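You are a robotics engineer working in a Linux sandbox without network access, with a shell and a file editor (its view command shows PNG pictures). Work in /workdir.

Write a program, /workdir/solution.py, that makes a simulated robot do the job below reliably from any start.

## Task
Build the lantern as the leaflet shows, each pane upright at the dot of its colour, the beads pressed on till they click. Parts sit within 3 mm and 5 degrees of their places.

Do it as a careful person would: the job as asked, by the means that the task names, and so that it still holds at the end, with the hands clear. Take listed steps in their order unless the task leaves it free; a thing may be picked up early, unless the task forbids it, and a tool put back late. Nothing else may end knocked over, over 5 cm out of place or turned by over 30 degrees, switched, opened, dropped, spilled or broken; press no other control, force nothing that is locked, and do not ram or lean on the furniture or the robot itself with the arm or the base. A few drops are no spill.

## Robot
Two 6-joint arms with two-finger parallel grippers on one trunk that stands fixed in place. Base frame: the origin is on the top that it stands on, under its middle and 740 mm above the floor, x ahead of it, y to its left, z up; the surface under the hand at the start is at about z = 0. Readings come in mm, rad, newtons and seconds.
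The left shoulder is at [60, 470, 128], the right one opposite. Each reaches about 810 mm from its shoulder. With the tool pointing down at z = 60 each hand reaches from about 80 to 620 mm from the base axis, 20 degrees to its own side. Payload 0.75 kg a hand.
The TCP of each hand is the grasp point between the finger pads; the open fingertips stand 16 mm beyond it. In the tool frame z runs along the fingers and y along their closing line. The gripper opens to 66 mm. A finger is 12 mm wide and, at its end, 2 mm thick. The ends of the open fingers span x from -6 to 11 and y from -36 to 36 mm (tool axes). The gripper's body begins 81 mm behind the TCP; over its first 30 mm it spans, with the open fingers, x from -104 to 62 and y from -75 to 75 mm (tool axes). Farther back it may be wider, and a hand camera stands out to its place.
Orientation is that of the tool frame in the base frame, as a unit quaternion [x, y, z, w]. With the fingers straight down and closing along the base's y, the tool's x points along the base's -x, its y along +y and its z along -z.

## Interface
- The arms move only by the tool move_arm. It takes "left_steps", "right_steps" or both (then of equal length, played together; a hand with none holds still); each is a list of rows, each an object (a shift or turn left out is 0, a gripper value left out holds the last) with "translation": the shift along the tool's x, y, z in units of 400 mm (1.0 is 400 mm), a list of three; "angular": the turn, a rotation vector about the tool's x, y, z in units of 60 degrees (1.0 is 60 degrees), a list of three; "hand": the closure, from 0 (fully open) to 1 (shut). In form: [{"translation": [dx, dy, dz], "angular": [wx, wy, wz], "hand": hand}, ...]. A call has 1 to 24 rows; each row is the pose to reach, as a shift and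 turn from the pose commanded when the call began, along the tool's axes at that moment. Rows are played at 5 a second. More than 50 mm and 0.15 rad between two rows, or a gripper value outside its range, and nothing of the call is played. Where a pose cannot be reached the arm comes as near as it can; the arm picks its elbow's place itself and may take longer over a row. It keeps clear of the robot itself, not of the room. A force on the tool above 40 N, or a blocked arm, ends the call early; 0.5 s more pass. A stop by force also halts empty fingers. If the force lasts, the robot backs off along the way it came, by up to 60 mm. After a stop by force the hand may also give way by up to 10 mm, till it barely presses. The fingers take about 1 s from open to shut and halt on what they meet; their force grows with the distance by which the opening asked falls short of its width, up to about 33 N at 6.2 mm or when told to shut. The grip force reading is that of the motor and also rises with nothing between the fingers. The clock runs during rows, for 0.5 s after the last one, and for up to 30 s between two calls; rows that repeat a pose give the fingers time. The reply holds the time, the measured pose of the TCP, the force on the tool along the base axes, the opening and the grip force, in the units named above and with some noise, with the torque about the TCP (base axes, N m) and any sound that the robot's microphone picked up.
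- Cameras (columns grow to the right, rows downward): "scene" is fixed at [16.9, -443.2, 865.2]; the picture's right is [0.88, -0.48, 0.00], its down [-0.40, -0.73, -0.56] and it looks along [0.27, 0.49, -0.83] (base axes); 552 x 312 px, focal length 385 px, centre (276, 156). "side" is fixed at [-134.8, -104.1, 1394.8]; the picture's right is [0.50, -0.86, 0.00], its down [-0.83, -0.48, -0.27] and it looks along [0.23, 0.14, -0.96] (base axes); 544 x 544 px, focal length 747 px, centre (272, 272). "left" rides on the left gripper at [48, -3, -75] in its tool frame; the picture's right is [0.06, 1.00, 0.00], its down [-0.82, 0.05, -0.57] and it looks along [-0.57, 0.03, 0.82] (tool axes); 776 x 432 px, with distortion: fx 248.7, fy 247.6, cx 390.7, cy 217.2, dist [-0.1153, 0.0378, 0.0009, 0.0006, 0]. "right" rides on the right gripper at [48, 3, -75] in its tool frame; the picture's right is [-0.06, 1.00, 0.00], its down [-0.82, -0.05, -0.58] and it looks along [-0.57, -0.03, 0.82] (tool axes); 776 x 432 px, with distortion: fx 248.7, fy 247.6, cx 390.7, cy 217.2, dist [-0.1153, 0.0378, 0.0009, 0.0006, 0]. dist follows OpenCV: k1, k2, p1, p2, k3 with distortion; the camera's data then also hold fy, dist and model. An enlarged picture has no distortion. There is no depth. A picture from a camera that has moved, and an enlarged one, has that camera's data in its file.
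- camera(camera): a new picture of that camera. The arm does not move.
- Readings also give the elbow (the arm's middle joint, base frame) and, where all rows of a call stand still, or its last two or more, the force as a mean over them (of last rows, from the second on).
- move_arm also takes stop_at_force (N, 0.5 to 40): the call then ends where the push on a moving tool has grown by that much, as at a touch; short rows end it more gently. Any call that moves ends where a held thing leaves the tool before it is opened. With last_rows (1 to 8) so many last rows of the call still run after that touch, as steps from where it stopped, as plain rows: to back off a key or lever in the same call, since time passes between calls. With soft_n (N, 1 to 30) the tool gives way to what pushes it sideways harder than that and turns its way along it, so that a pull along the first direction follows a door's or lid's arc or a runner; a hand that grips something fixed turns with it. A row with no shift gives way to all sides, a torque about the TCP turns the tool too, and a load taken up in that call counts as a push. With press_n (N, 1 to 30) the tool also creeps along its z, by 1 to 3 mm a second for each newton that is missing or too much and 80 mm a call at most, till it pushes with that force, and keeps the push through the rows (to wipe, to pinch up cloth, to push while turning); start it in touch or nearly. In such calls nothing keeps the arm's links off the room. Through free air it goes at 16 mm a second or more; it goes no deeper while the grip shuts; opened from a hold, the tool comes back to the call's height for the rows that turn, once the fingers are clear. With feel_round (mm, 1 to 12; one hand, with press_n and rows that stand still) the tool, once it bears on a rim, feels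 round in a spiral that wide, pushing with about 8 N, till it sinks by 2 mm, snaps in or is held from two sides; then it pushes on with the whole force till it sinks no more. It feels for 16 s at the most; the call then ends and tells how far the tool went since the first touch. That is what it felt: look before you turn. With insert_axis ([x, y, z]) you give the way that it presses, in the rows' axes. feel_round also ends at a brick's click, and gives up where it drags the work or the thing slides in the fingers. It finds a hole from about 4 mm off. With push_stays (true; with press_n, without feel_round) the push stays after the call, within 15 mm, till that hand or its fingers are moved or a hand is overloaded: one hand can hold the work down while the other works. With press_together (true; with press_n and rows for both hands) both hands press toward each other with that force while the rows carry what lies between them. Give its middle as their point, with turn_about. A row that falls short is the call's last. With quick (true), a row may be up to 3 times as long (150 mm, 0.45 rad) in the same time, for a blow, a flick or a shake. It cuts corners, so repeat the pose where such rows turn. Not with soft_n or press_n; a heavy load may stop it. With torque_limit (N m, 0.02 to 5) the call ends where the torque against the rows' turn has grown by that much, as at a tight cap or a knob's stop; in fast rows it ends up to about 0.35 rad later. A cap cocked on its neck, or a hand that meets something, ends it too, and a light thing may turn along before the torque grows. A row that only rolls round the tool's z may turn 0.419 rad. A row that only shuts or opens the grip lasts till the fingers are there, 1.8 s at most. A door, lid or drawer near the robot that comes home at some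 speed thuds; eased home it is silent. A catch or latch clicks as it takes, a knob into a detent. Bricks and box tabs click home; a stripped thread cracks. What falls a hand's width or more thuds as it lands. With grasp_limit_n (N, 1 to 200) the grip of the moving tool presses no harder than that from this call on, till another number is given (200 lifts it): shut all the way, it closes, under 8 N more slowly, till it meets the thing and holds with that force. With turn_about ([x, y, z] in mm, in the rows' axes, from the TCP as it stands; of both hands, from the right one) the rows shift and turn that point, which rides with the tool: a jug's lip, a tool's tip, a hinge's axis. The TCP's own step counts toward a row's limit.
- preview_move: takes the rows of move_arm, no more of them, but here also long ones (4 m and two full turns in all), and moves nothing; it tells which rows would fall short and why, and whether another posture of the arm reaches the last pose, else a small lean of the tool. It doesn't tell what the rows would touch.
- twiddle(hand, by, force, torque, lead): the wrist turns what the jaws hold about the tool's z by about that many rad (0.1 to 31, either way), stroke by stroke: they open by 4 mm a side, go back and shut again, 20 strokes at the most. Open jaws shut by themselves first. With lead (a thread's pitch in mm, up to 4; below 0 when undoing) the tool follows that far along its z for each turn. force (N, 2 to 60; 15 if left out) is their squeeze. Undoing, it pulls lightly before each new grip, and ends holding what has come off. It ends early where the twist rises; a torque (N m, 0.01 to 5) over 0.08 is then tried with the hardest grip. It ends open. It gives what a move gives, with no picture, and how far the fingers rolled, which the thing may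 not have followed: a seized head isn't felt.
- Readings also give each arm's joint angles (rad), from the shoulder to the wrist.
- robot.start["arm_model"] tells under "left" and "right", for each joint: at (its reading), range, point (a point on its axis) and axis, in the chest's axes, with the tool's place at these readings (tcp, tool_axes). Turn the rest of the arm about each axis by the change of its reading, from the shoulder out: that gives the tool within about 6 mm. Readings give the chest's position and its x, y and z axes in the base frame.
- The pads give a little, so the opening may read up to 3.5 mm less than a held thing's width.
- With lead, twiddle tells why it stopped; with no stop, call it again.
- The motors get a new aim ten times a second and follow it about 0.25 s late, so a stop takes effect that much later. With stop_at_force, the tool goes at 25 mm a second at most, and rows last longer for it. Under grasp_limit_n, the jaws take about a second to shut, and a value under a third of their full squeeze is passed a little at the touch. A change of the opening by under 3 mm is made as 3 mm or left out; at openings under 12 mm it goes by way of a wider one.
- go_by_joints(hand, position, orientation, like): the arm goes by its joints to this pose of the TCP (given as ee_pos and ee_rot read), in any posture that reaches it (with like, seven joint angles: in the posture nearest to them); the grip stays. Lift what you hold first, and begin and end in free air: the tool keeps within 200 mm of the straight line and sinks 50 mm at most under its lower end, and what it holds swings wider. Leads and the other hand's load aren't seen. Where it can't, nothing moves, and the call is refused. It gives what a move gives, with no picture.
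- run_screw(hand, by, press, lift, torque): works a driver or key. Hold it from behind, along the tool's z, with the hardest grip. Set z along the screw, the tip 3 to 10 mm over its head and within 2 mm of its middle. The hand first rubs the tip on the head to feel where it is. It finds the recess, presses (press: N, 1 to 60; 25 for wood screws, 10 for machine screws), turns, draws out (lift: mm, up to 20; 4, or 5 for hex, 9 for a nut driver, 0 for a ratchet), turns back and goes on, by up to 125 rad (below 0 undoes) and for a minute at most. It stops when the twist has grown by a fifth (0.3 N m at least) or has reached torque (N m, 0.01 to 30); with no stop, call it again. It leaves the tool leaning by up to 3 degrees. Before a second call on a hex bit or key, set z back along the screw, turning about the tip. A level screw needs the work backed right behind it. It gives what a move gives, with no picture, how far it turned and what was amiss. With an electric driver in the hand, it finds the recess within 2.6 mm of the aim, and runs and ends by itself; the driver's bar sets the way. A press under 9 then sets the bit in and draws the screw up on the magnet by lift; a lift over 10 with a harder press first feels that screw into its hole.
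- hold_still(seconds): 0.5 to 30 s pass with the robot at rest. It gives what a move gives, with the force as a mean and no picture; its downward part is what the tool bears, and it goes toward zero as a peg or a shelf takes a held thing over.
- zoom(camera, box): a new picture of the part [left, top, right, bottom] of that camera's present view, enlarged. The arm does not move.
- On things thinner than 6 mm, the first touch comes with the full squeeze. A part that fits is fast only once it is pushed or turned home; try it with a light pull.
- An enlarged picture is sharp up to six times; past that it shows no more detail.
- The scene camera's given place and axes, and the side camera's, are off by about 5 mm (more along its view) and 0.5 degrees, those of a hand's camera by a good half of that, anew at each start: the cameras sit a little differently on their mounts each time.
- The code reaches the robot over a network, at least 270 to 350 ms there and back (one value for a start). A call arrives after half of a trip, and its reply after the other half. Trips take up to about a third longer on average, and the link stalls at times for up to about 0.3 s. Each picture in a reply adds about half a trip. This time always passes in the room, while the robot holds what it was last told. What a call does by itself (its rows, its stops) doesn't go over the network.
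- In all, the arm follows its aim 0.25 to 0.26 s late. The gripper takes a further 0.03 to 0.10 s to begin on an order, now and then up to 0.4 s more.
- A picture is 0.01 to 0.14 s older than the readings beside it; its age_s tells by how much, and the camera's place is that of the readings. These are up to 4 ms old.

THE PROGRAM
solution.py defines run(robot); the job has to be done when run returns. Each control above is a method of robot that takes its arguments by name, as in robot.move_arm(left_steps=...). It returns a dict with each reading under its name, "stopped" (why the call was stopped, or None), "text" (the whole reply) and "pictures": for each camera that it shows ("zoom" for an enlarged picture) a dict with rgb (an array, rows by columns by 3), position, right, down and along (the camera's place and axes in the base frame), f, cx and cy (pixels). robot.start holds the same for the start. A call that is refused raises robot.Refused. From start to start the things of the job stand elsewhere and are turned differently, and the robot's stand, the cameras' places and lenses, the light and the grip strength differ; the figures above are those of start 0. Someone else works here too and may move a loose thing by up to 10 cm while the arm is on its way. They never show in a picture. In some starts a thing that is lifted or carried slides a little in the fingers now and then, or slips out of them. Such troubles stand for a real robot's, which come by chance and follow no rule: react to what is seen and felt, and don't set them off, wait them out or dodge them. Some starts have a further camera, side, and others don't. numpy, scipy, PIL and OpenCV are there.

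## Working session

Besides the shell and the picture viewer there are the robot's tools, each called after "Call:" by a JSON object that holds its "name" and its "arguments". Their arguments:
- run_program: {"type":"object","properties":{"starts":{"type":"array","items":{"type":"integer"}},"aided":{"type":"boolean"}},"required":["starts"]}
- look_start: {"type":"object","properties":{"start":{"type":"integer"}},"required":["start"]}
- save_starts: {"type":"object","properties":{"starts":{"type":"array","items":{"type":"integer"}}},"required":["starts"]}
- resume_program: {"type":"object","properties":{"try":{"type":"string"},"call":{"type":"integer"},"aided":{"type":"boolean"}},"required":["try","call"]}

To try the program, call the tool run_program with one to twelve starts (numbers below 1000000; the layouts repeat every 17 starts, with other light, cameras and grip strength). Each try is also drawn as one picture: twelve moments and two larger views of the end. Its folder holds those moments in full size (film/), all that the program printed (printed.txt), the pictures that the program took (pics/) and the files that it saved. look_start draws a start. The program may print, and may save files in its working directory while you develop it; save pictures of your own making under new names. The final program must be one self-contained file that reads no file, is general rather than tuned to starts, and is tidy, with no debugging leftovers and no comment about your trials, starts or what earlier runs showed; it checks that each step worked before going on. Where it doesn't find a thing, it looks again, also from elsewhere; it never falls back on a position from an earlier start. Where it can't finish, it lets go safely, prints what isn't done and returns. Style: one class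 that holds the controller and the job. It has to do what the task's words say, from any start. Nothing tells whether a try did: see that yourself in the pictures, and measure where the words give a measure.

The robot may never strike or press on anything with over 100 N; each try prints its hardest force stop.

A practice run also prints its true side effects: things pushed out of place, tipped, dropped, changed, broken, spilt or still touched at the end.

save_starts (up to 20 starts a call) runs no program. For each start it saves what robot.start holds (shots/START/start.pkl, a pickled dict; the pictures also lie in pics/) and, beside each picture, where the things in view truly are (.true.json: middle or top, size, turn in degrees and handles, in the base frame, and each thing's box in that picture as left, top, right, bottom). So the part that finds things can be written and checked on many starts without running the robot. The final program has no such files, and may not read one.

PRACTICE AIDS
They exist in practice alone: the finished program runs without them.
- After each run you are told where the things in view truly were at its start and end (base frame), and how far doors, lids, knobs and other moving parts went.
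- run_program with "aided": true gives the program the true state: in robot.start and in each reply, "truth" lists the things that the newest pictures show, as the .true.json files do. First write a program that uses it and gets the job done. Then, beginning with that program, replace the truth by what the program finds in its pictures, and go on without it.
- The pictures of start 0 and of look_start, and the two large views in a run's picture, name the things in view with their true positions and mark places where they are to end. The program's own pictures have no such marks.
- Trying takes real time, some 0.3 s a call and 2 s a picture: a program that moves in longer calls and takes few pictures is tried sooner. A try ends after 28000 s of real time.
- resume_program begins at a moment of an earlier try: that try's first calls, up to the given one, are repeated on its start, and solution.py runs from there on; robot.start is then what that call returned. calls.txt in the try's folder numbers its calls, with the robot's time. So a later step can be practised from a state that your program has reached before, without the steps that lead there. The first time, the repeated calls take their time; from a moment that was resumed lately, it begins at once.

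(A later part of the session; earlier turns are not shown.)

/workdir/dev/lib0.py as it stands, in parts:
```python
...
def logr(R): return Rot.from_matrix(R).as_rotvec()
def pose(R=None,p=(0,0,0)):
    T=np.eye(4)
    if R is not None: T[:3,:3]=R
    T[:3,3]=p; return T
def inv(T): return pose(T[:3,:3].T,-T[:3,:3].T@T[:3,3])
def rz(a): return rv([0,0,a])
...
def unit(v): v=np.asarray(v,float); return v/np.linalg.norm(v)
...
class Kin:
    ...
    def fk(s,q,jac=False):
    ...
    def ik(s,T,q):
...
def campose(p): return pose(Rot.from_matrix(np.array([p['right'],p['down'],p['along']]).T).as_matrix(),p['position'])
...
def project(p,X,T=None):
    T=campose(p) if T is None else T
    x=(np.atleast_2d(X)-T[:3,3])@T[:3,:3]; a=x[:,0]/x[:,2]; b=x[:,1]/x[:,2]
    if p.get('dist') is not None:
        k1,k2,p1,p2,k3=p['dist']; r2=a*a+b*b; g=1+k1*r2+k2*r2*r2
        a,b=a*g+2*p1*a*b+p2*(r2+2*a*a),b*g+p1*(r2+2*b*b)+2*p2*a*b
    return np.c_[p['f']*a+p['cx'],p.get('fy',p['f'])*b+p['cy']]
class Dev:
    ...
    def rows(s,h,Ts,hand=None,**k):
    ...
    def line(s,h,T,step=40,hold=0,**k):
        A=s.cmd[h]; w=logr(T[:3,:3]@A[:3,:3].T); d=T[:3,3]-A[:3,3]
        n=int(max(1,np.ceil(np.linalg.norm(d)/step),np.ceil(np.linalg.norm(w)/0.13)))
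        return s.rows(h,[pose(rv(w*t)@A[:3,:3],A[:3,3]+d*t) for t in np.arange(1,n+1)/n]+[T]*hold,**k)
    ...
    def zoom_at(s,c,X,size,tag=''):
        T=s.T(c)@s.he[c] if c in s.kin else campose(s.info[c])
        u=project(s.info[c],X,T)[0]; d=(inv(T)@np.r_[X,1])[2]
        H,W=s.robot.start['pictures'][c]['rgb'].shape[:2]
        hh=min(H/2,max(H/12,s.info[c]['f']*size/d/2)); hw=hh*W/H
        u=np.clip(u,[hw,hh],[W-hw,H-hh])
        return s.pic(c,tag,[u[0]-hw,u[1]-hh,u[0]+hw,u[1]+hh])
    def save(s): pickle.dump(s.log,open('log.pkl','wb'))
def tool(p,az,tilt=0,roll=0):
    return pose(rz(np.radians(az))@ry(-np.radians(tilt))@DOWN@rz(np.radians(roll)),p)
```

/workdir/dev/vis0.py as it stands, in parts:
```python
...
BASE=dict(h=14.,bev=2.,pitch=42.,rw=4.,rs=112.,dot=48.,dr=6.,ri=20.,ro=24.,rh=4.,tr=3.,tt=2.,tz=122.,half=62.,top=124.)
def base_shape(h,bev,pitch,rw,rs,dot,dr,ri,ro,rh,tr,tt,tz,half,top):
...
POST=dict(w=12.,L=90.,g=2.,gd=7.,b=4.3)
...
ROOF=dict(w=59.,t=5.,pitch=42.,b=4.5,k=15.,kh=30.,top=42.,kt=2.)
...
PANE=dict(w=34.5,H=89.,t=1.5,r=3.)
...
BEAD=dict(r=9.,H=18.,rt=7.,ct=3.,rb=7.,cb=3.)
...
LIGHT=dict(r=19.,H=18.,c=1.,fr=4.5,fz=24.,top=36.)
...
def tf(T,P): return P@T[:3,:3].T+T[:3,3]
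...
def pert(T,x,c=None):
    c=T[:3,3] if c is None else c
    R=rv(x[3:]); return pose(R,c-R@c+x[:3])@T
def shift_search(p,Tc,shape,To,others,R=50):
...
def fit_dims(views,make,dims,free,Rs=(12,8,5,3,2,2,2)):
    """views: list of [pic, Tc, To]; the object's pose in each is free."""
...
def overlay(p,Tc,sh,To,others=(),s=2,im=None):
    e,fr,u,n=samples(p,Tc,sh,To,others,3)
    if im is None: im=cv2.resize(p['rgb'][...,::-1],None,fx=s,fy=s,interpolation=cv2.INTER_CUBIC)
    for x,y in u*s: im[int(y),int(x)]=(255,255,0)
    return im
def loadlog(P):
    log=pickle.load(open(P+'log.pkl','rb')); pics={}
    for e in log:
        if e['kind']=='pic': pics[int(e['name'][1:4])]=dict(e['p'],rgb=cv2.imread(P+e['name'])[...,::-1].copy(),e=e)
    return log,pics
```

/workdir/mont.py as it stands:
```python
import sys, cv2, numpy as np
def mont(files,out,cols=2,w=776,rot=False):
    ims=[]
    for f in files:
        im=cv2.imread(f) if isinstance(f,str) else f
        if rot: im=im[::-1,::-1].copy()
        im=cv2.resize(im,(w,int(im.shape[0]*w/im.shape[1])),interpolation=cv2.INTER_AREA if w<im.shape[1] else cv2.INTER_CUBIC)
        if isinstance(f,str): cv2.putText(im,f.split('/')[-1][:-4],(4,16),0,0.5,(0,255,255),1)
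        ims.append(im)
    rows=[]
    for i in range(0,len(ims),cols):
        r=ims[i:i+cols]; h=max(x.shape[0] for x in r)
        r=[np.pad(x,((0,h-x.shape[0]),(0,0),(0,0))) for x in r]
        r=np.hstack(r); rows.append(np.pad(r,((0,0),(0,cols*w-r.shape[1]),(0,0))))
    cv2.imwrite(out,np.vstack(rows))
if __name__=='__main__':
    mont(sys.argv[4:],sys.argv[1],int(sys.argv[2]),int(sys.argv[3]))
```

View /workdir/m1.png

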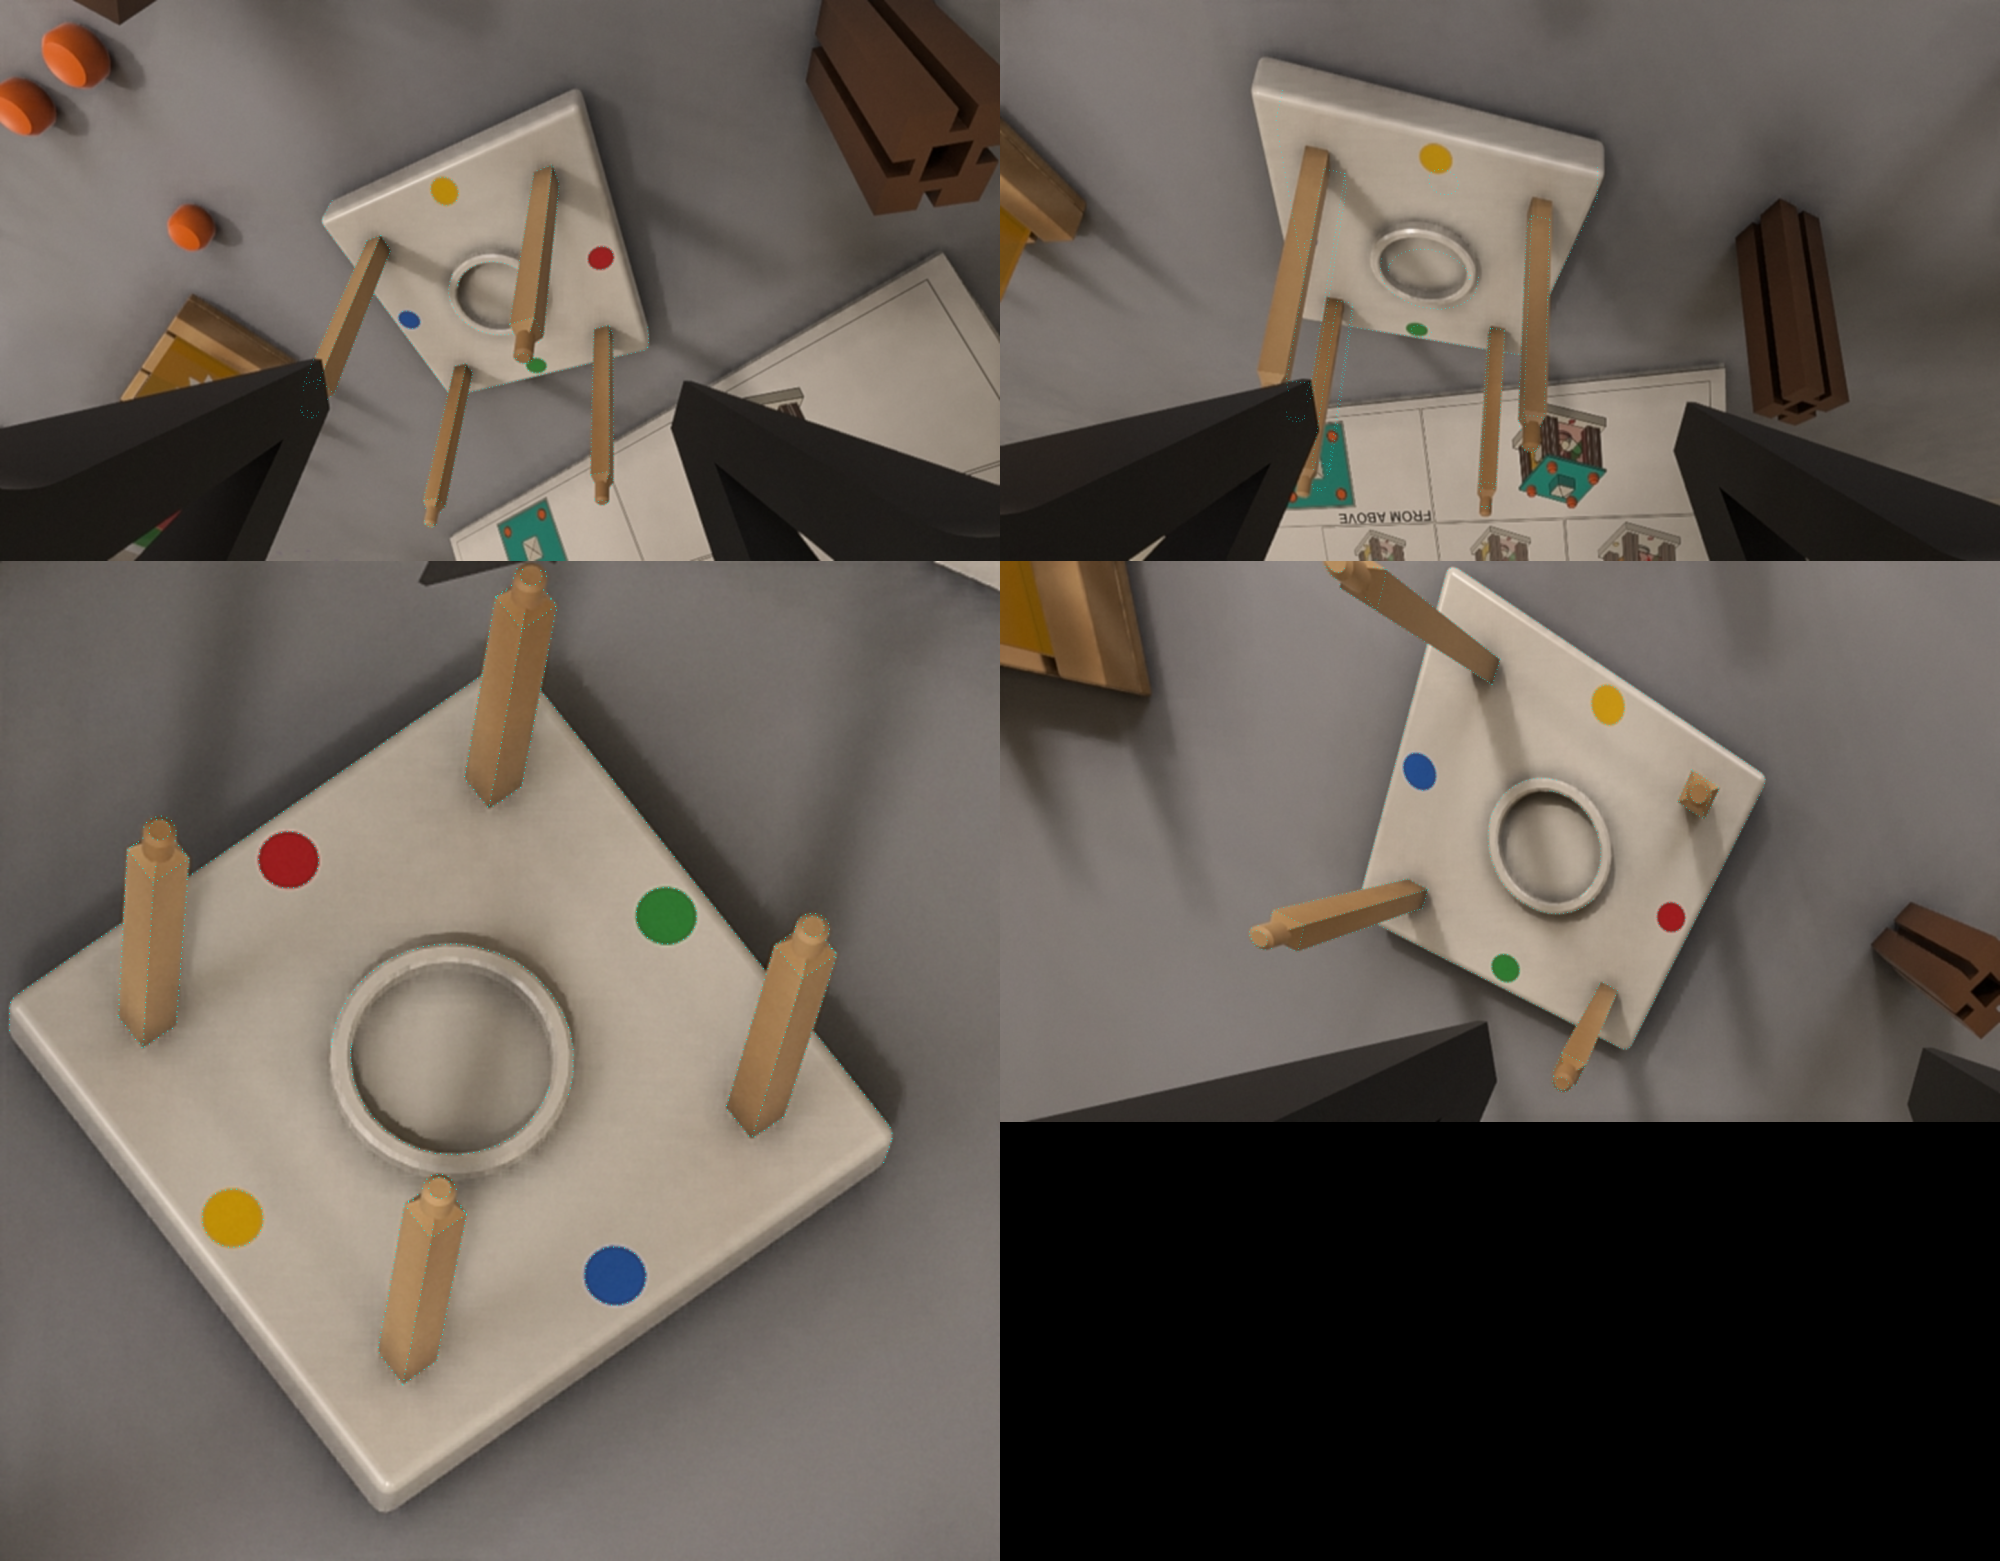

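```bash
cd /workdir; cat > dev/meas2.py <<'E'
import sys; sys.path.insert(0,'/workdir/dev'); sys.path.insert(0,'/workdir')
from vis0 import *
import json
from mont import mont
log,pics=loadlog('runs/004_start0/')
def ld(n):
    p=json.load(open(n+'.json')); p['rgb']=cv2.imread(n+'.png')[...,::-1].copy(); return p
def job(ps,make,dims,free,Ts,R=60,err=[0,0.095,0.04]):
    V=[]
    for p,T in zip(ps,Ts):
        Tc=campose(p); T2=Tc
        if p['position'][2]<800:
            c=tf(Tc,np.array([0,-3,89.])); T2=pert(Tc,np.r_[0,0,0,err],c)
        T2=shift_search(p,T2,make(**dims),T,[],R); V.append([p,Tc,Tc@inv(T2)@T])
    d=fit_dims(V,make,dims,free); d=fit_dims(V,make,d,free,(3,3,3,2,2))
    for (p,Tc,To),T in zip(V,Ts):
        E=T@inv(To); c=tf(Tc,np.array([0,-3,89.])); print('  tcp err',(tf(E,c)-c).round(1),np.degrees(logr(E[:3,:3])).round(2))
    return [overlay(p,Tc,make(**d),To,s=1) for p,Tc,To in V]
P=lambda x,y,a,z=0:pose(rz(np.radians(a)),(x,y,z))
BASE.update(h=19.5,dot=52.5,rs=112,ri=19.5,ro=23.4,rh=5,bev=3,tz=123)
ims=job([pics[1],pics[2],pics[3],ld('runs/002_start0/pics/009_zoom'),ld('runs/002_start0/pics/006_zoom')],base_shape,BASE,[k for k in BASE if k not in('half','top')],[P(320,52,156)]*5)[2:3]
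z7=ld('runs/002_start0/pics/007_zoom')
ims+=job([pics[5],pics[6],z7,z7,pics[3]],post_shape,POST,['L','g','gd','b'],[P(344,208,-125)]*3+[P(268,280,59),P(344,208,-125)],90)[:3]
ims+=job([pics[9],pics[10],ld('runs/002_start0/pics/008_zoom')],roof_shape,ROOF,['t','pitch','b','k','kh','top','kt'],[P(357,515,36)]*3)[:2]
ims+=job([pics[7],pics[8]],light_shape,LIGHT,['H','c','fr','fz'],[P(261,355,0)]*2,90)
ims+=job([pics[11],pics[12]],bead_shape,BEAD,['rt','ct','rb','cb'],[P(86,-159,0),P(193,-39,0)],90,[0,0,0])
ims+=job([pics[13],pics[14],pics[15]],pane_shape,PANE,['w','t','r'],[P(228,-263,-5,6)]*3,60,[0,0,0])[:2]
mont(ims,'m1.png',3,660)
E
sed -i 's/for x,y in u\*s: im\[int(y),int(x)\]=(255,255,0)/for x,y in u*s: im[int(y),int(x)]=(255,255,255) if im[int(y),int(x)].sum()<400 else (255,0,0)/' dev/vis0.py; python3 dev/meas2.py
```

```text
rms 0.207 w 0.74 {'h': (19.72, 0.15), 'bev': (2.83, 0.18), 'pitch': (42.01, 0.04), 'rw': (4.02, 0.01), 'rs': (111.78, 0.13), 'dot': (52.52, 0.05), 'dr': (5.89, 0.02), 'ri': (19.53, 0.05), 'ro': (23.44, 0.05), 'rh': (4.54, 0.17), 'tr': (3.04, 0.05), 'tt': (1.98, 0.03), 'tz': (122.9, 0.2)}
rms 0.208 w 0.74 {'h': (19.73, 0.15), 'bev': (2.82, 0.18), 'pitch': (42.02, 0.04), 'rw': (4.02, 0.01), 'rs': (111.76, 0.13), 'dot': (52.53, 0.05), 'dr': (5.89, 0.02), 'ri': (19.53, 0.05), 'ro': (23.43, 0.05), 'rh': (4.6, 0.17), 'tr': (3.03, 0.05), 'tt': (1.99, 0.03), 'tz': (122.91, 0.19)}
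  tcp err [ 4.5 10.7  0.2] [0.27 5.41 2.08]
  tcp err [ 6.3  9.8 -5.3] [-0.15  5.98  3.2 ]
  tcp err [-0.  13.2 -8. ] [2.35 0.81 8.28]
  tcp err [ 1.1  0.5 -3.6] [ 0.4   0.16 -0.05]
  tcp err [ 3.6 10.9  0.1] [-0.1   5.23  2.08]
rms 0.231 w 0.71 {'L': (89.57, 0.29), 'g': (1.94, 0.01), 'gd': (7.02, 0.02), 'b': (4.24, 0.01)}
rms 0.229 w 0.71 {'L': (89.6, 0.29), 'g': (1.94, 0.01), 'gd': (7.03, 0.02), 'b': (4.24, 0.01)}
  tcp err [1.9 3.3 1.1] [1.86 5.56 3.11]
  tcp err [ 4.2  6.7 -7.9] [-1.61  5.72  4.06]
  tcp err [ 2.9 11.  -0. ] [0.02 5.2  2.46]
  tcp err [ 3.8 10.8 -0.5] [0.02 5.27 2.67]
  tcp err [-23.7  61.1  -3.4] [ 1.37  1.87 -8.62]
rms 0.29 w 0.47 {'t': (6.05, 0.09), 'pitch': (41.92, 0.05), 'b': (4.36, 0.05), 'k': (16.93, 0.04), 'kh': (32.72, 0.17), 'top': (44.66, 0.36), 'kt': (1.52, 0.19)}
rms 0.287 w 0.48 {'t': (6.06, 0.09), 'pitch': (41.93, 0.05), 'b': (4.38, 0.05), 'k': (16.92, 0.04), 'kh': (32.98, 0.18), 'top': (44.87, 0.38), 'kt': (1.59, 0.17)}
  tcp err [ 4.5 -6.1 -2. ] [-4.49  3.79  3.67]
  tcp err [  7.7 -22.3   1.7] [1.01 0.94 3.06]
  tcp err [-26.8 -17.8  33.5] [-0.46  2.43  0.65]
rms 0.246 w 0.85 {'H': (15.94, 0.21), 'c': (0.41, 0.24), 'fr': (4.78, 0.03), 'fz': (22.85, 0.18)}
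rms 0.246 w 0.85 {'H': (15.94, 0.22), 'c': (0.42, 0.24), 'fr': (4.78, 0.03), 'fz': (22.85, 0.18)}
  tcp err [-1. -0. -3.] [-1.92  5.21  3.09]
  tcp err [ 3.5 -2.9 -6.5] [-3.04  5.82  2.04]
rms 0.207 w 0.86 {'rt': (6.99, 0.02), 'ct': (3.76, 0.13), 'rb': (6.61, 0.14), 'cb': (4.54, 0.19)}
rms 0.204 w 0.86 {'rt': (6.99, 0.02), 'ct': (3.78, 0.14), 'rb': (6.62, 0.14), 'cb': (4.52, 0.19)}
  tcp err [-1.9  3.4  2.5] [ 0.76 -0.19  3.78]
  tcp err [3.7 1.3 2.7] [ 1.13 -0.19  2.8 ]
rms 0.213 w 0.69 {'w': (31.34, 0.3), 't': (1.36, 0.03), 'r': (2.0, 0.34)}
rms 0.213 w 0.69 {'w': (31.24, 0.3), 't': (1.34, 0.03), 'r': (1.99, 0.33)}
  tcp err [  1.7   0.8 -22.2] [-5.62 -1.9  -0.89]
  tcp err [ 2.8 17.  -4.9] [-1.41 -0.1  -0.53]
  tcp err [-2.  -1.4 -8.8] [ 2.09 -2.68 -0.34]
```

View /workdir/m1.png

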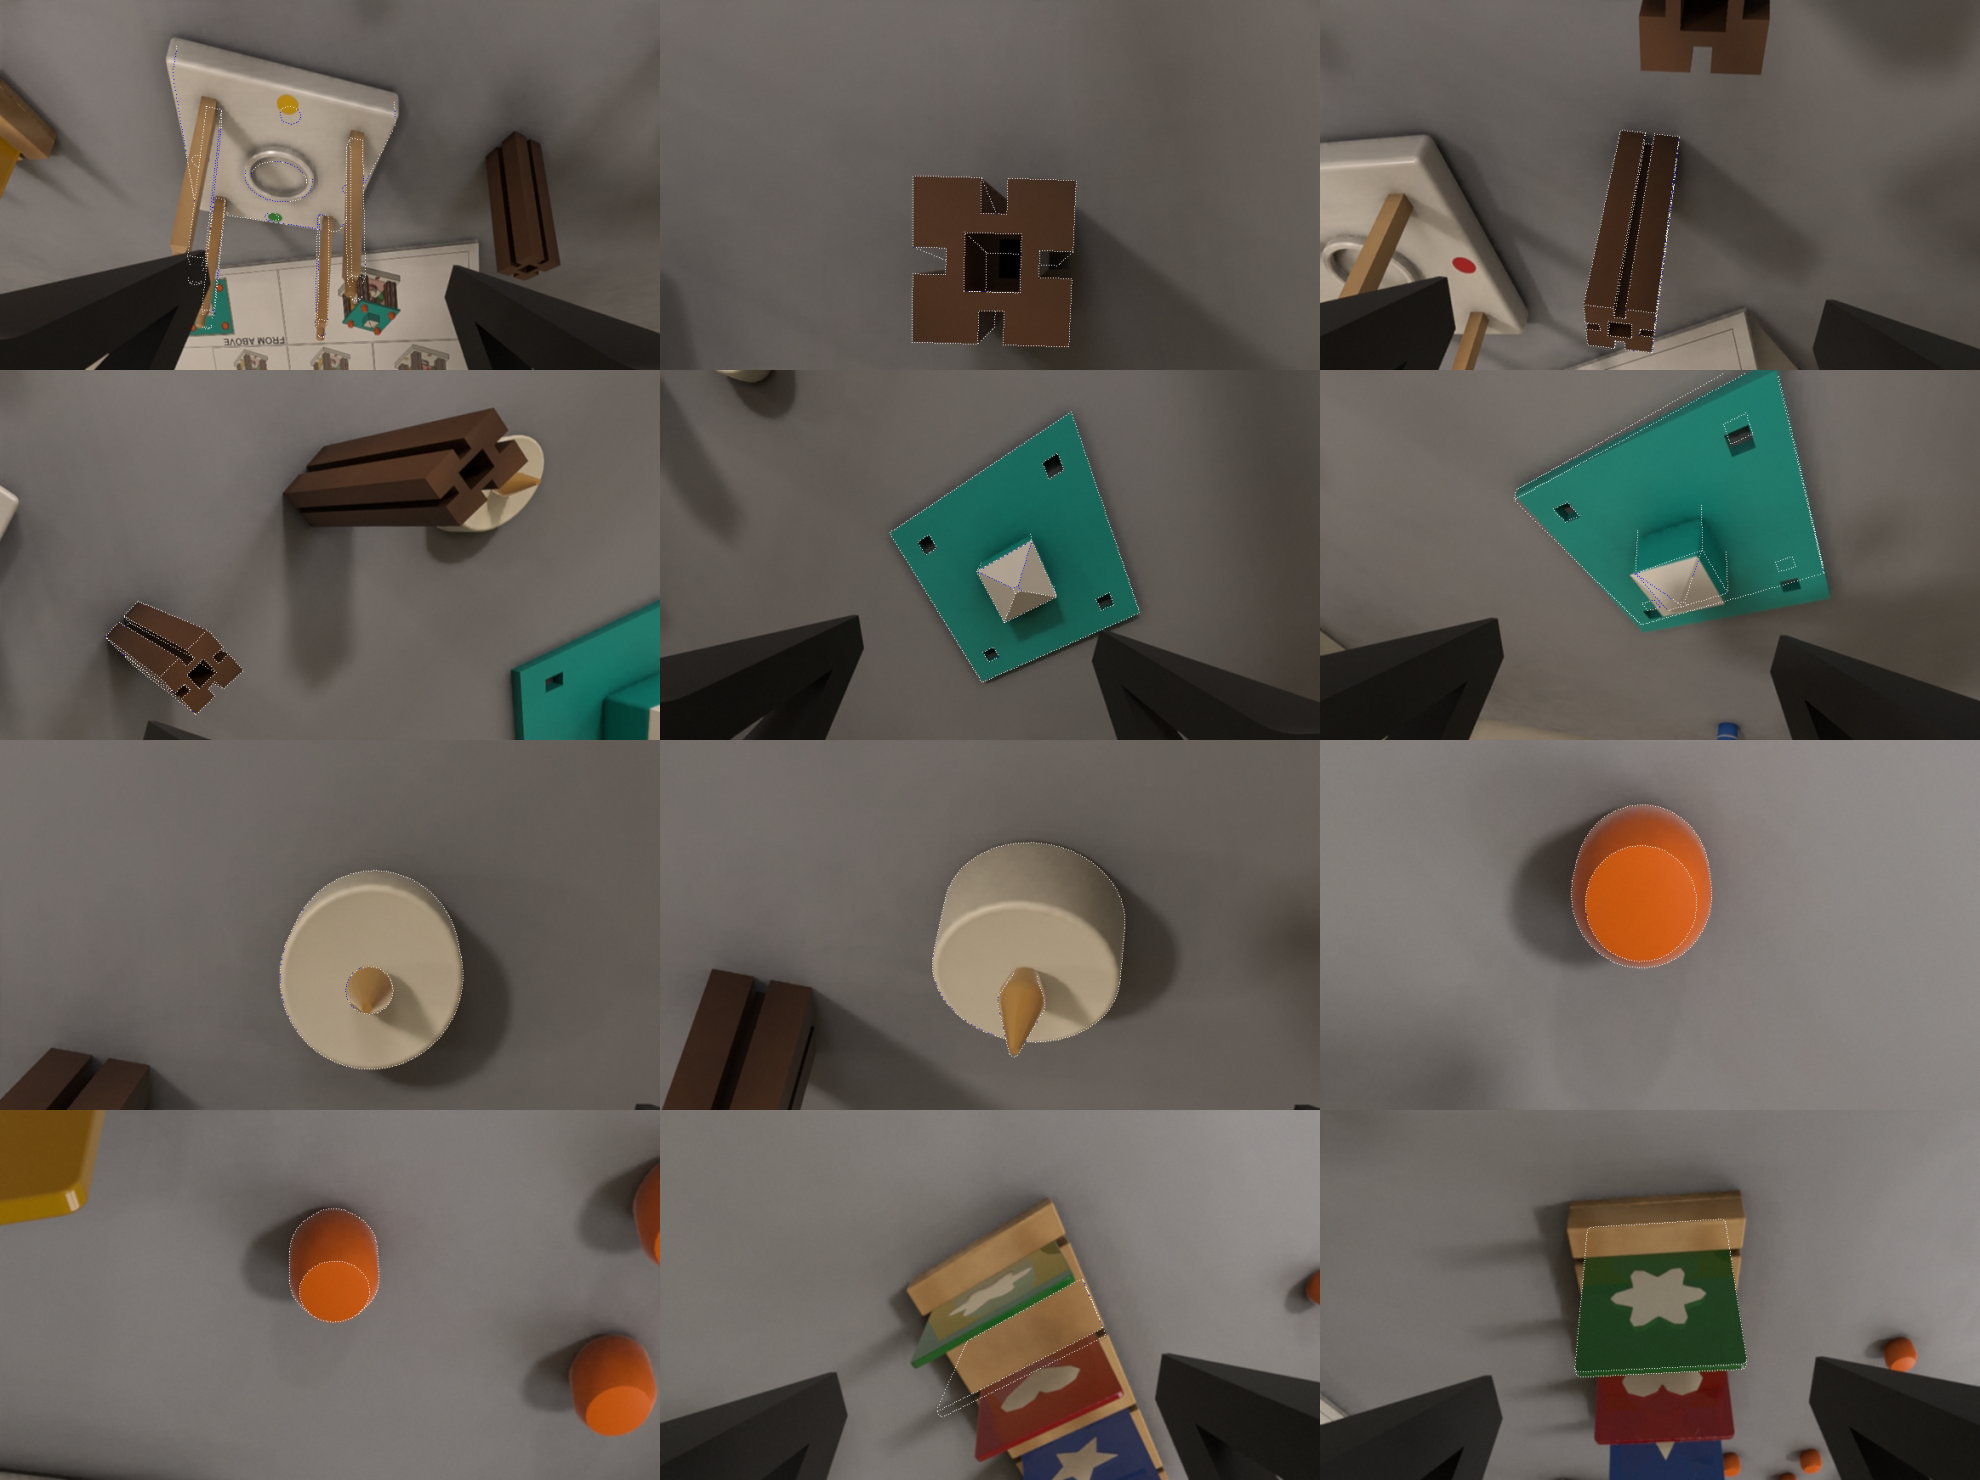

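```bash
cd /workdir; cat > solution.py <<'E'
import sys; sys.path.insert(0,'/workdir/dev')
from lib0 import *
def run(robot):
    d=Dev(robot); t0=time.time()
    B=[t for t in robot.start['truth'] if t['name']=='lantern base'][0]
    X=np.array(B['centre']); X[2]=45
    d.log.append(dict(kind='start',base=B,start={k:v for k,v in robot.start.items() if k!='pictures'},he=d.he))
    rng=np.random.default_rng(0)
    park={'left':tool([330,470,300],0),'right':tool([330,-470,300],0)}
    for h in park: d.line(h,park[h])
    for h in park:
        k=d.kin[h]; sh=k.pt[1]; a0=np.degrees(np.arctan2(X[1]-sh[1],X[0]-sh[0])); n=0
        for _ in range(3000):
            T=tool([0,0,0],a0+rng.uniform(-35,35),rng.uniform(-15,55),rng.uniform(-150,150)); C=T@d.he[h]
            dirn=C[:3,:3]@unit([rng.uniform(-.5,.5),-0.35,1]); T[:3,3]=X-dirn*rng.uniform(240,420)-C[:3,3]
            if T[2,3]<190 or not 170<T[0,3]<420 or tf_(T,[-104,0,-95])[2]<200 or tf_(T,[-104,0,-95])[0]>480: continue
            q,e=k.ik(T,d.q(h))
            if e>0.1 or (q<k.rng[:,0]+.1).any() or (q>k.rng[:,1]-.1).any() or q[2]<.45 or q[4]<.3: continue
            q0=k.ik(d.cmd[h],d.q(h))[0]; m=int(np.abs(q-q0).max()/0.06)+2
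            Ts=[k.fk(q0+(q-q0)*t) for t in np.arange(1,m+1)/m]
            if min(t[2,3] for t in Ts)<180: continue
            d.rows(h,Ts+[Ts[-1]]*2)
            d.zoom_at(h,X,280,'cal'); n+=1
            if n==18: break
        T=tool(X+[0,0,170],a0,15); T[:3,3]-=50*np.array([np.cos(np.radians(a0)),np.sin(np.radians(a0)),0])
        d.line(h,T,hold=2); d.zoom_at(h,X,220,'fine')
        if h=='left':
            for ax in range(3):
                for s in (3,3,3,-3,-3,-3,-3):
                    T=T.copy(); T[ax,3]+=s; d.line(h,T,hold=1); d.zoom_at(h,X,220,'fine')
        d.line(h,park[h])
    d.save(); print(time.time()-t0,t0)
def tf_(T,p): return T[:3,:3]@p+T[:3,3]
E
```

```text
(no output)
```

Call:
{"name": "run_program", "arguments": {"starts": [0,8,15,3], "aided": true}}

```text
start 0: the program ran to its end; ended at 331 s after 141 calls; force stops 0; side effects: none; picture: runs/005_start0/film.png
truly, at the start (base frame, mm): lantern base middle [320.0, 52.0, 62.0], turned 156.0 degrees; battery tea light middle [261.0, 355.0, 18.0], turned 102.0 degrees; grooved post middle [165.0, 96.0, 45.0], turned -75.0 degrees; grooved post middle [85.0, 229.0, 45.0], turned 174.0 degrees; grooved post middle [268.0, 280.0, 45.0], turned 59.0 degrees; grooved post middle [344.0, 208.0, 45.0], turned -125.0 degrees; lantern pane middle [238.0, -161.0, 51.0], turned -5.0 degrees; lantern pane middle [228.0, -263.0, 51.0], turned -5.0 degrees; lantern pane middle [242.0, -114.0, 51.0], turned -5.0 degrees; lantern pane middle [233.0, -214.0, 51.0], turned -5.0 degrees; lantern roof middle [357.0, 515.0, 21.0], turned 36.0 degrees; cap bead middle [140.0, 6.0, 9.0], turned -158.0 degrees; cap bead middle [86.0, -159.0, 9.0], turned -105.0 degrees;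 cap bead middle [124.0, -33.0, 9.0], turned -102.0 degrees; cap bead middle [193.0, -39.0, 9.0], turned -4.0 degrees; slotted block middle [235.0, -187.0, 11.0], turned -95.0 degrees
truly, at the end (base frame, mm): lantern base middle [310.0, 116.0, 62.0], turned 156.0 degrees; battery tea light middle [261.0, 355.0, 18.0], turned 102.0 degrees; grooved post middle [165.0, 96.0, 45.0], turned -75.0 degrees; grooved post middle [85.0, 229.0, 45.0], turned 174.0 degrees; grooved post middle [268.0, 280.0, 45.0], turned 59.0 degrees; grooved post middle [344.0, 208.0, 45.0], turned -125.0 degrees; lantern pane middle [238.0, -161.0, 51.0], turned -5.0 degrees; lantern pane middle [228.0, -263.0, 51.0], turned -5.0 degrees; lantern pane middle [242.0, -114.0, 51.0], turned -5.0 degrees; lantern pane middle [233.0, -214.0, 51.0], turned -5.0 degrees; lantern roof middle [357.0, 515.0, 21.0], turned 36.0 degrees; cap bead middle [140.0, 6.0, 9.0], turned -158.0 degrees; cap bead middle [86.0, -159.0, 9.0], turned -105.0 degrees; cap bead middle [124.0, -33.0, 9.0], turned -102.0 degrees; cap bead middle [193.0, -39.0, 9.0], turned -4.0 degrees; glue stick lid middle [600.0, 610.0, 76.0], turned -40.0 degrees
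290.74998664855957 1798797249.8477309

start 8: the program ran to its end; ended at 305 s after 140 calls; force stops 0; side effects: none; picture: runs/005_start8/film.png
truly, at the start (base frame, mm): lantern base middle [251.0, 19.0, 62.0], turned -88.0 degrees; battery tea light middle [332.0, 171.0, 18.0], turned -59.0 degrees; grooved post middle [436.0, 58.0, 45.0], turned 178.0 degrees; grooved post middle [427.0, 149.0, 45.0], turned 122.0 degrees; grooved post middle [211.0, 319.0, 45.0], turned 41.0 degrees; grooved post middle [379.0, 31.0, 45.0], turned 104.0 degrees; lantern pane middle [417.0, -154.0, 51.0], turned -33.0 degrees; lantern pane middle [361.0, -240.0, 51.0], turned -33.0 degrees; lantern pane middle [443.0, -114.0, 51.0], turned -33.0 degrees; lantern pane middle [388.0, -198.0, 51.0], turned -33.0 degrees; lantern roof middle [319.0, 338.0, 21.0], turned -82.0 degrees; cap bead middle [122.0, -25.0, 9.0], turned -57.0 degrees; cap bead middle [136.0, -123.0, 9.0], turned -90.0 degrees; cap bead middle [280.0, -80.0, 9.0], turned -115.0 degrees; cap bead middle [175.0, -133.0, 9.0], turned -77.0 degrees; slotted block middle [402.0, -176.0, 11.0], turned -123.0 degrees
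truly, at the end (base frame, mm): lantern base middle [251.0, 19.0, 62.0], turned -88.0 degrees; battery tea light middle [332.0, 171.0, 18.0], turned -59.0 degrees; grooved post middle [436.0, 58.0, 45.0], turned 178.0 degrees; grooved post middle [427.0, 149.0, 45.0], turned 122.0 degrees; grooved post middle [211.0, 319.0, 45.0], turned 41.0 degrees; grooved post middle [379.0, 31.0, 45.0], turned 104.0 degrees; lantern pane middle [417.0, -154.0, 51.0], turned -33.0 degrees; lantern pane middle [361.0, -240.0, 51.0], turned -33.0 degrees; lantern pane middle [443.0, -114.0, 51.0], turned -33.0 degrees; lantern pane middle [388.0, -198.0, 51.0], turned -33.0 degrees; lantern roof middle [319.0, 338.0, 21.0], turned -82.0 degrees; cap bead middle [122.0, -25.0, 9.0], turned -57.0 degrees; cap bead middle [136.0, -123.0, 9.0], turned -90.0 degrees; cap bead middle [280.0, -80.0, 9.0], turned -115.0 degrees; cap bead middle [175.0, -133.0, 9.0], turned -77.0 degrees; glue stick lid middle [650.0, 510.0, 76.0], turned -40.0 degrees
270.0961802005768 1798797260.264191

start 15: the program ran to its end; ended at 312 s after 140 calls; force stops 0; side effects: none; picture: runs/005_start15/film.png
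truly, at the start (base frame, mm): lantern base middle [275.0, 50.0, 62.0], turned -89.0 degrees; battery tea light middle [284.0, 205.0, 18.0], turned -122.0 degrees; grooved post middle [222.0, 339.0, 45.0], turned 56.0 degrees; grooved post middle [417.0, 211.0, 45.0], turned -135.0 degrees; grooved post middle [378.0, 412.0, 45.0], turned -29.0 degrees; grooved post middle [113.0, 136.0, 45.0], turned -168.0 degrees; lantern pane middle [454.0, -145.0, 51.0], turned -9.0 degrees; lantern pane middle [438.0, -247.0, 51.0], turned -9.0 degrees; lantern pane middle [461.0, -98.0, 51.0], turned -9.0 degrees; lantern pane middle [446.0, -197.0, 51.0], turned -9.0 degrees; lantern roof middle [269.0, 446.0, 21.0], turned 75.0 degrees; cap bead middle [228.0, -58.0, 9.0], turned -151.0 degrees; cap bead middle [117.0, -82.0, 9.0], turned -94.0 degrees; cap bead middle [365.0, -74.0, 9.0], turned 130.0 degrees; cap bead middle [89.0, -15.0, 9.0], turned -140.0 degrees; slotted block middle [450.0, -171.0, 11.0], turned -99.0 degrees
truly, at the end (base frame, mm): lantern base middle [275.0, 50.0, 62.0], turned -89.0 degrees; battery tea light middle [284.0, 205.0, 18.0], turned -122.0 degrees; grooved post middle [222.0, 339.0, 45.0], turned 56.0 degrees; grooved post middle [417.0, 211.0, 45.0], turned -135.0 degrees; grooved post middle [378.0, 412.0, 45.0], turned -29.0 degrees; grooved post middle [113.0, 136.0, 45.0], turned -168.0 degrees; lantern pane middle [454.0, -145.0, 51.0], turned -9.0 degrees; lantern pane middle [438.0, -247.0, 51.0], turned -9.0 degrees; lantern pane middle [461.0, -98.0, 51.0], turned -9.0 degrees; lantern pane middle [446.0, -197.0, 51.0], turned -9.0 degrees; lantern roof middle [269.0, 446.0, 21.0], turned 75.0 degrees; cap bead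 middle [228.0, -58.0, 9.0], turned -151.0 degrees; cap bead middle [117.0, -82.0, 9.0], turned -94.0 degrees; cap bead middle [365.0, -74.0, 9.0], turned 130.0 degrees; cap bead middle [89.0, -15.0, 9.0], turned -140.0 degrees; glue stick lid middle [650.0, 560.0, 76.0], turned -40.0 degrees
277.57889127731323 1798797258.659162

start 3: the program ran to its end; ended at 313 s after 144 calls; force stops 0; side effects: none; picture: runs/005_start3/film.png
truly, at the start (base frame, mm): lantern base middle [187.0, 47.0, 62.0], turned -23.0 degrees; battery tea light middle [464.0, -26.0, 18.0], turned 8.0 degrees; grooved post middle [354.0, 102.0, 45.0], turned 95.0 degrees; grooved post middle [390.0, 9.0, 45.0], turned 165.0 degrees; grooved post middle [229.0, 210.0, 45.0], turned 80.0 degrees; grooved post middle [300.0, 112.0, 45.0], turned 71.0 degrees; lantern pane middle [303.0, -229.0, 51.0], turned 23.0 degrees; lantern pane middle [343.0, -324.0, 51.0], turned 23.0 degrees; lantern pane middle [284.0, -186.0, 51.0], turned 23.0 degrees; lantern pane middle [323.0, -278.0, 51.0], turned 23.0 degrees; lantern roof middle [308.0, 387.0, 21.0], turned 109.0 degrees; cap bead middle [154.0, -111.0, 9.0], turned 81.0 degrees; cap bead middle [154.0, -73.0, 9.0], turned 61.0 degrees; cap bead middle [300.0, -65.0, 9.0], turned -166.0 degrees; cap bead middle [227.0, -90.0, 9.0], turned 134.0 degrees; slotted block middle [313.0, -254.0, 11.0], turned -67.0 degrees
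truly, at the end (base frame, mm): lantern base middle [187.0, 47.0, 62.0], turned -23.0 degrees; battery tea light middle [464.0, -26.0, 18.0], turned 8.0 degrees; grooved post middle [354.0, 102.0, 45.0], turned 95.0 degrees; grooved post middle [390.0, 9.0, 45.0], turned 165.0 degrees; grooved post middle [229.0, 210.0, 45.0], turned 80.0 degrees; grooved post middle [300.0, 112.0, 45.0], turned 71.0 degrees; lantern pane middle [303.0, -229.0, 51.0], turned 23.0 degrees; lantern pane middle [343.0, -324.0, 51.0], turned 23.0 degrees; lantern pane middle [284.0, -186.0, 51.0], turned 23.0 degrees; lantern pane middle [323.0, -278.0, 51.0], turned 23.0 degrees; lantern roof middle [308.0, 387.0, 21.0], turned 109.0 degrees; cap bead middle [154.0, -111.0, 9.0], turned 81.0 degrees; cap bead middle [154.0, -73.0, 9.0], turned 61.0 degrees; cap bead middle [300.0, -65.0, 9.0], turned -166.0 degrees; cap bead middle [227.0, -90.0, 9.0], turned 134.0 degrees; slotted block middle [313.0, -254.0, 11.0], turned -67.0 degrees
277.0031979084015 1798797256.616358
```

```bash
cd /workdir; ls runs
```

```text
002_start0
003_start0
004_start0
005_start0
005_start15
005_start3
005_start8
```

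```bash
cd /workdir; cat > dev/cal1.py <<'E'
import sys; sys.path.insert(0,'/workdir/dev'); sys.path.insert(0,'/workdir')
from vis0 import *
import io, contextlib, itertools
from scipy.optimize import least_squares
BASE.update(h=20,dot=52.5,rs=112,ri=19.5,ro=23.5,rh=4.6,bev=3,tz=123)
SH=base_shape(**BASE)
def blobs(rgb):
    hsv=cv2.cvtColor(rgb,cv2.COLOR_RGB2HSV).astype(int); H,S,V=hsv.transpose(2,0,1)
    out={}
    for c,m in dict(r=((H<4)|(H>170))&(S>150)&(V>70),y=(H>=18)&(H<30)&(S>180)&(V>80),g=(H>45)&(H<75)&(S>100)&(V>50),b=(H>98)&(H<125)&(S>100)&(V>50)).items():
        n,l,st,ce=cv2.connectedComponentsWithStats(m.astype(np.uint8))
        out[c]=[ce[i]+.5 for i in range(1,n) if 60<st[i,4]<1500 and st[i,4]>0.55*st[i,2]*st[i,3]]
    return out
for run in sys.argv[1:]:
    log,pics=loadlog(f'runs/{run}/'); res=[]
    for k,p in pics.items():
        B=[t for t in p['e']['truth'] if t['name']=='lantern base']
        if not B: continue
        B=B[0]; T=pose(rz(np.radians(B['yaw'])),B['centre'][:2]+[0]); Tc=campose(p)
        bl=blobs(p['rgb']); best=None
        for rot in range(4):
            pts=[];obs=[]
            for i,c in enumerate('ybgr'):
                X=tf(T,np.array([52.5*np.cos((i+rot)*np.pi/2),52.5*np.sin((i+rot)*np.pi/2),20]))
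                if bl[c]:
                    u=project(p,X)[0]; dd=[np.linalg.norm(b-u) for b in bl[c]]
                    if min(dd)<110: pts.append(X); obs.append(bl[c][np.argmin(dd)])
            if len(pts)<3: continue
            c=tf(Tc,np.array([0,-3,89.]))
            r=least_squares(lambda x:np.r_[(project(p,np.array(pts),pert(Tc,x,c))-obs).ravel(),x[:3]/10,x[3:]/0.07],np.zeros(6),x_scale=[1,1,1,.01,.01,.01])
            if best is None or r.cost<best[0]: best=(r.cost,pert(Tc,r.x,c),rot)
        if best is None or best[0]>20: print(k,'fail'); continue
        V=[[p,best[1],T]]
        f=io.StringIO()
        with contextlib.redirect_stdout(f): fit_dims(V,lambda:SH,{},[],(10,6,4,3,2))
        w=float(f.getvalue().split()[3]); rms=float(f.getvalue().split()[1])
        Tt=T@inv(V[0][2])@best[1]
        res.append(dict(k=k,h=p['e']['cam'],tag=p['e']['tag'],Tc=Tc,Tt=Tt,w=w,rms=rms,e={a:b for a,b in p['e'].items() if a!='truth'},B=B,rot=best[2]))
    print(run,[(r['k'],r['w'],r['rot']) for r in res])
    pickle.dump((log[0],res),open(f'runs/{run}/cal.pkl','wb'))
E
time python3 dev/cal1.py 005_start0 005_start8 005_start15 005_start3
```

```text
2 fail
5 fail
13 fail
43 fail
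46 fail
49 fail
50 fail
51 fail
53 fail
54 fail
57 fail
005_start0 [(1, 0.89, 0), (3, 0.81, 0), (4, 0.74, 0), (6, 0.82, 0), (7, 0.89, 0), (8, 0.78, 0), (9, 0.74, 0), (10, 0.79, 0), (11, 0.85, 0), (12, 0.8, 0), (14, 0.87, 0), (15, 0.8, 0), (16, 0.81, 0), (17, 0.78, 0), (18, 0.77, 0), (19, 0.86, 0), (20, 0.86, 0), (21, 0.85, 0), (22, 0.85, 0), (23, 0.84, 0), (24, 0.85, 0), (25, 0.86, 0), (26, 0.86, 0), (27, 0.87, 0), (28, 0.85, 0), (29, 0.85, 0), (30, 0.85, 0), (31, 0.85, 0), (32, 0.85, 0), (33, 0.85, 0), (34, 0.86, 0), (35, 0.86, 0), (36, 0.86, 0), (37, 0.87, 0), (38, 0.87, 0), (39, 0.88, 0), (40, 0.87, 0), (41, 0.81, 0), (42, 0.68, 0), (44, 0.79, 0), (45, 0.83, 0), (47, 0.81, 0), (48, 0.71, 0), (52, 0.76, 0), (55, 0.77, 0), (56, 0.83, 0), (58, 0.81, 0), (59, 0.76, 0)]
11 fail
005_start8 [(1, 0.86, 0), (2, 0.8, 0), (3, 0.71, 0), (4, 0.72, 0), (5, 0.84, 0), (6, 0.7, 0), (7, 0.85, 0), (8, 0.86, 0), (9, 0.72, 0), (10, 0.84, 0), (12, 0.86, 0), (13, 0.81, 0), (14, 0.85, 0), (15, 0.86, 0), (16, 0.9, 0), (17, 0.78, 0), (18, 0.72, 0), (19, 0.91, 0), (20, 0.91, 0), (21, 0.92, 0), (22, 0.91, 0), (23, 0.9, 0), (24, 0.9, 0), (25, 0.91, 0), (26, 0.91, 0), (27, 0.91, 0), (28, 0.92, 0), (29, 0.9, 0), (30, 0.91, 0), (31, 0.91, 0), (32, 0.92, 0), (33, 0.92, 0), (34, 0.91, 0), (35, 0.91, 0), (36, 0.92, 0), (37, 0.92, 0), (38, 0.91, 0), (39, 0.92, 0), (40, 0.92, 0), (41, 0.82, 0), (42, 0.84, 0), (43, 0.73, 0), (44, 0.82, 0), (45, 0.88, 0), (46, 0.73, 0), (47, 0.87, 0), (48, 0.86, 0), (49, 0.84, 0), (50, 0.79, 0), (51, 0.88, 0), (52, 0.85, 0), (53, 0.75, 0), (54, 0.81, 0), (55, 0.82, 0), (56, 0.8, 0), (57, 0.8, 0), (58, 0.75, 0), (59, 0.84, 0)]
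10 fail
13 fail
005_start15 [(1, 0.8, 0), (2, 0.78, 0), (3, 0.71, 0), (4, 0.8, 0), (5, 0.77, 0), (6, 0.86, 0), (7, 0.75, 0), (8, 0.69, 0), (9, 0.8, 0), (11, 0.72, 0), (12, 0.76, 0), (14, 0.8, 0), (15, 0.74, 0), (16, 0.81, 0), (17, 0.82, 0), (18, 0.84, 0), (19, 0.82, 0), (20, 0.83, 0), (21, 0.86, 0), (22, 0.86, 0), (23, 0.86, 0), (24, 0.86, 0), (25, 0.85, 0), (26, 0.83, 0), (27, 0.83, 0), (28, 0.84, 0), (29, 0.84, 0), (30, 0.84, 0), (31, 0.84, 0), (32, 0.84, 0), (33, 0.84, 0), (34, 0.85, 0), (35, 0.84, 0), (36, 0.84, 0), (37, 0.84, 0), (38, 0.85, 0), (39, 0.84, 0), (40, 0.84, 0), (41, 0.91, 0), (42, 0.84, 0), (43, 0.84, 0), (44, 0.87, 0), (45, 0.85, 0), (46, 0.9, 0), (47, 0.82, 0), (48, 0.92, 0), (49, 0.76, 0), (50, 0.91, 0), (51, 0.91, 0), (52, 0.88, 0), (53, 0.82, 0), (54, 0.92, 0), (55, 0.88, 0), (56, 0.8, 0), (57, 0.82, 0), (58, 0.81, 0), (59, 0.88, 0)]
005_start3 [(1, 0.77, 0), (2, 0.75, 0), (3, 0.75, 0), (4, 0.73, 0), (5, 0.69, 0), (6, 0.74, 0), (7, 0.75, 0), (8, 0.72, 0), (9, 0.79, 0), (10, 0.86, 0), (11, 0.74, 0), (12, 0.79, 0), (13, 0.75, 0), (14, 0.74, 0), (15, 0.81, 0), (16, 0.72, 0), (17, 0.86, 0), (18, 0.74, 0), (19, 0.87, 0), (20, 0.86, 0), (21, 0.85, 0), (22, 0.84, 0), (23, 0.85, 0), (24, 0.85, 0), (25, 0.86, 0), (26, 0.87, 0), (27, 0.87, 0), (28, 0.87, 0), (29, 0.87, 0), (30, 0.87, 0), (31, 0.86, 0), (32, 0.87, 0), (33, 0.87, 0), (34, 0.87, 0), (35, 0.87, 0), (36, 0.87, 0), (37, 0.86, 0), (38, 0.86, 0), (39, 0.87, 0), (40, 0.86, 0), (41, 0.7, 0), (42, 0.83, 0), (43, 0.89, 0), (44, 0.89, 0), (45, 0.86, 0), (46, 0.86, 0), (47, 0.82, 0), (48, 0.88, 0), (49, 0.87, 0), (50, 0.72, 0), (51, 0.86, 0), (52, 0.79, 0), (53, 0.86, 0), (54, 0.79, 0), (55, 0.75, 0), (56, 0.77, 0), (57, 0.86, 0), (58, 0.86, 0), (59, 0.88, 0)]
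real	0m13.842s
user	0m13.475s
sys	0m0.488s
```

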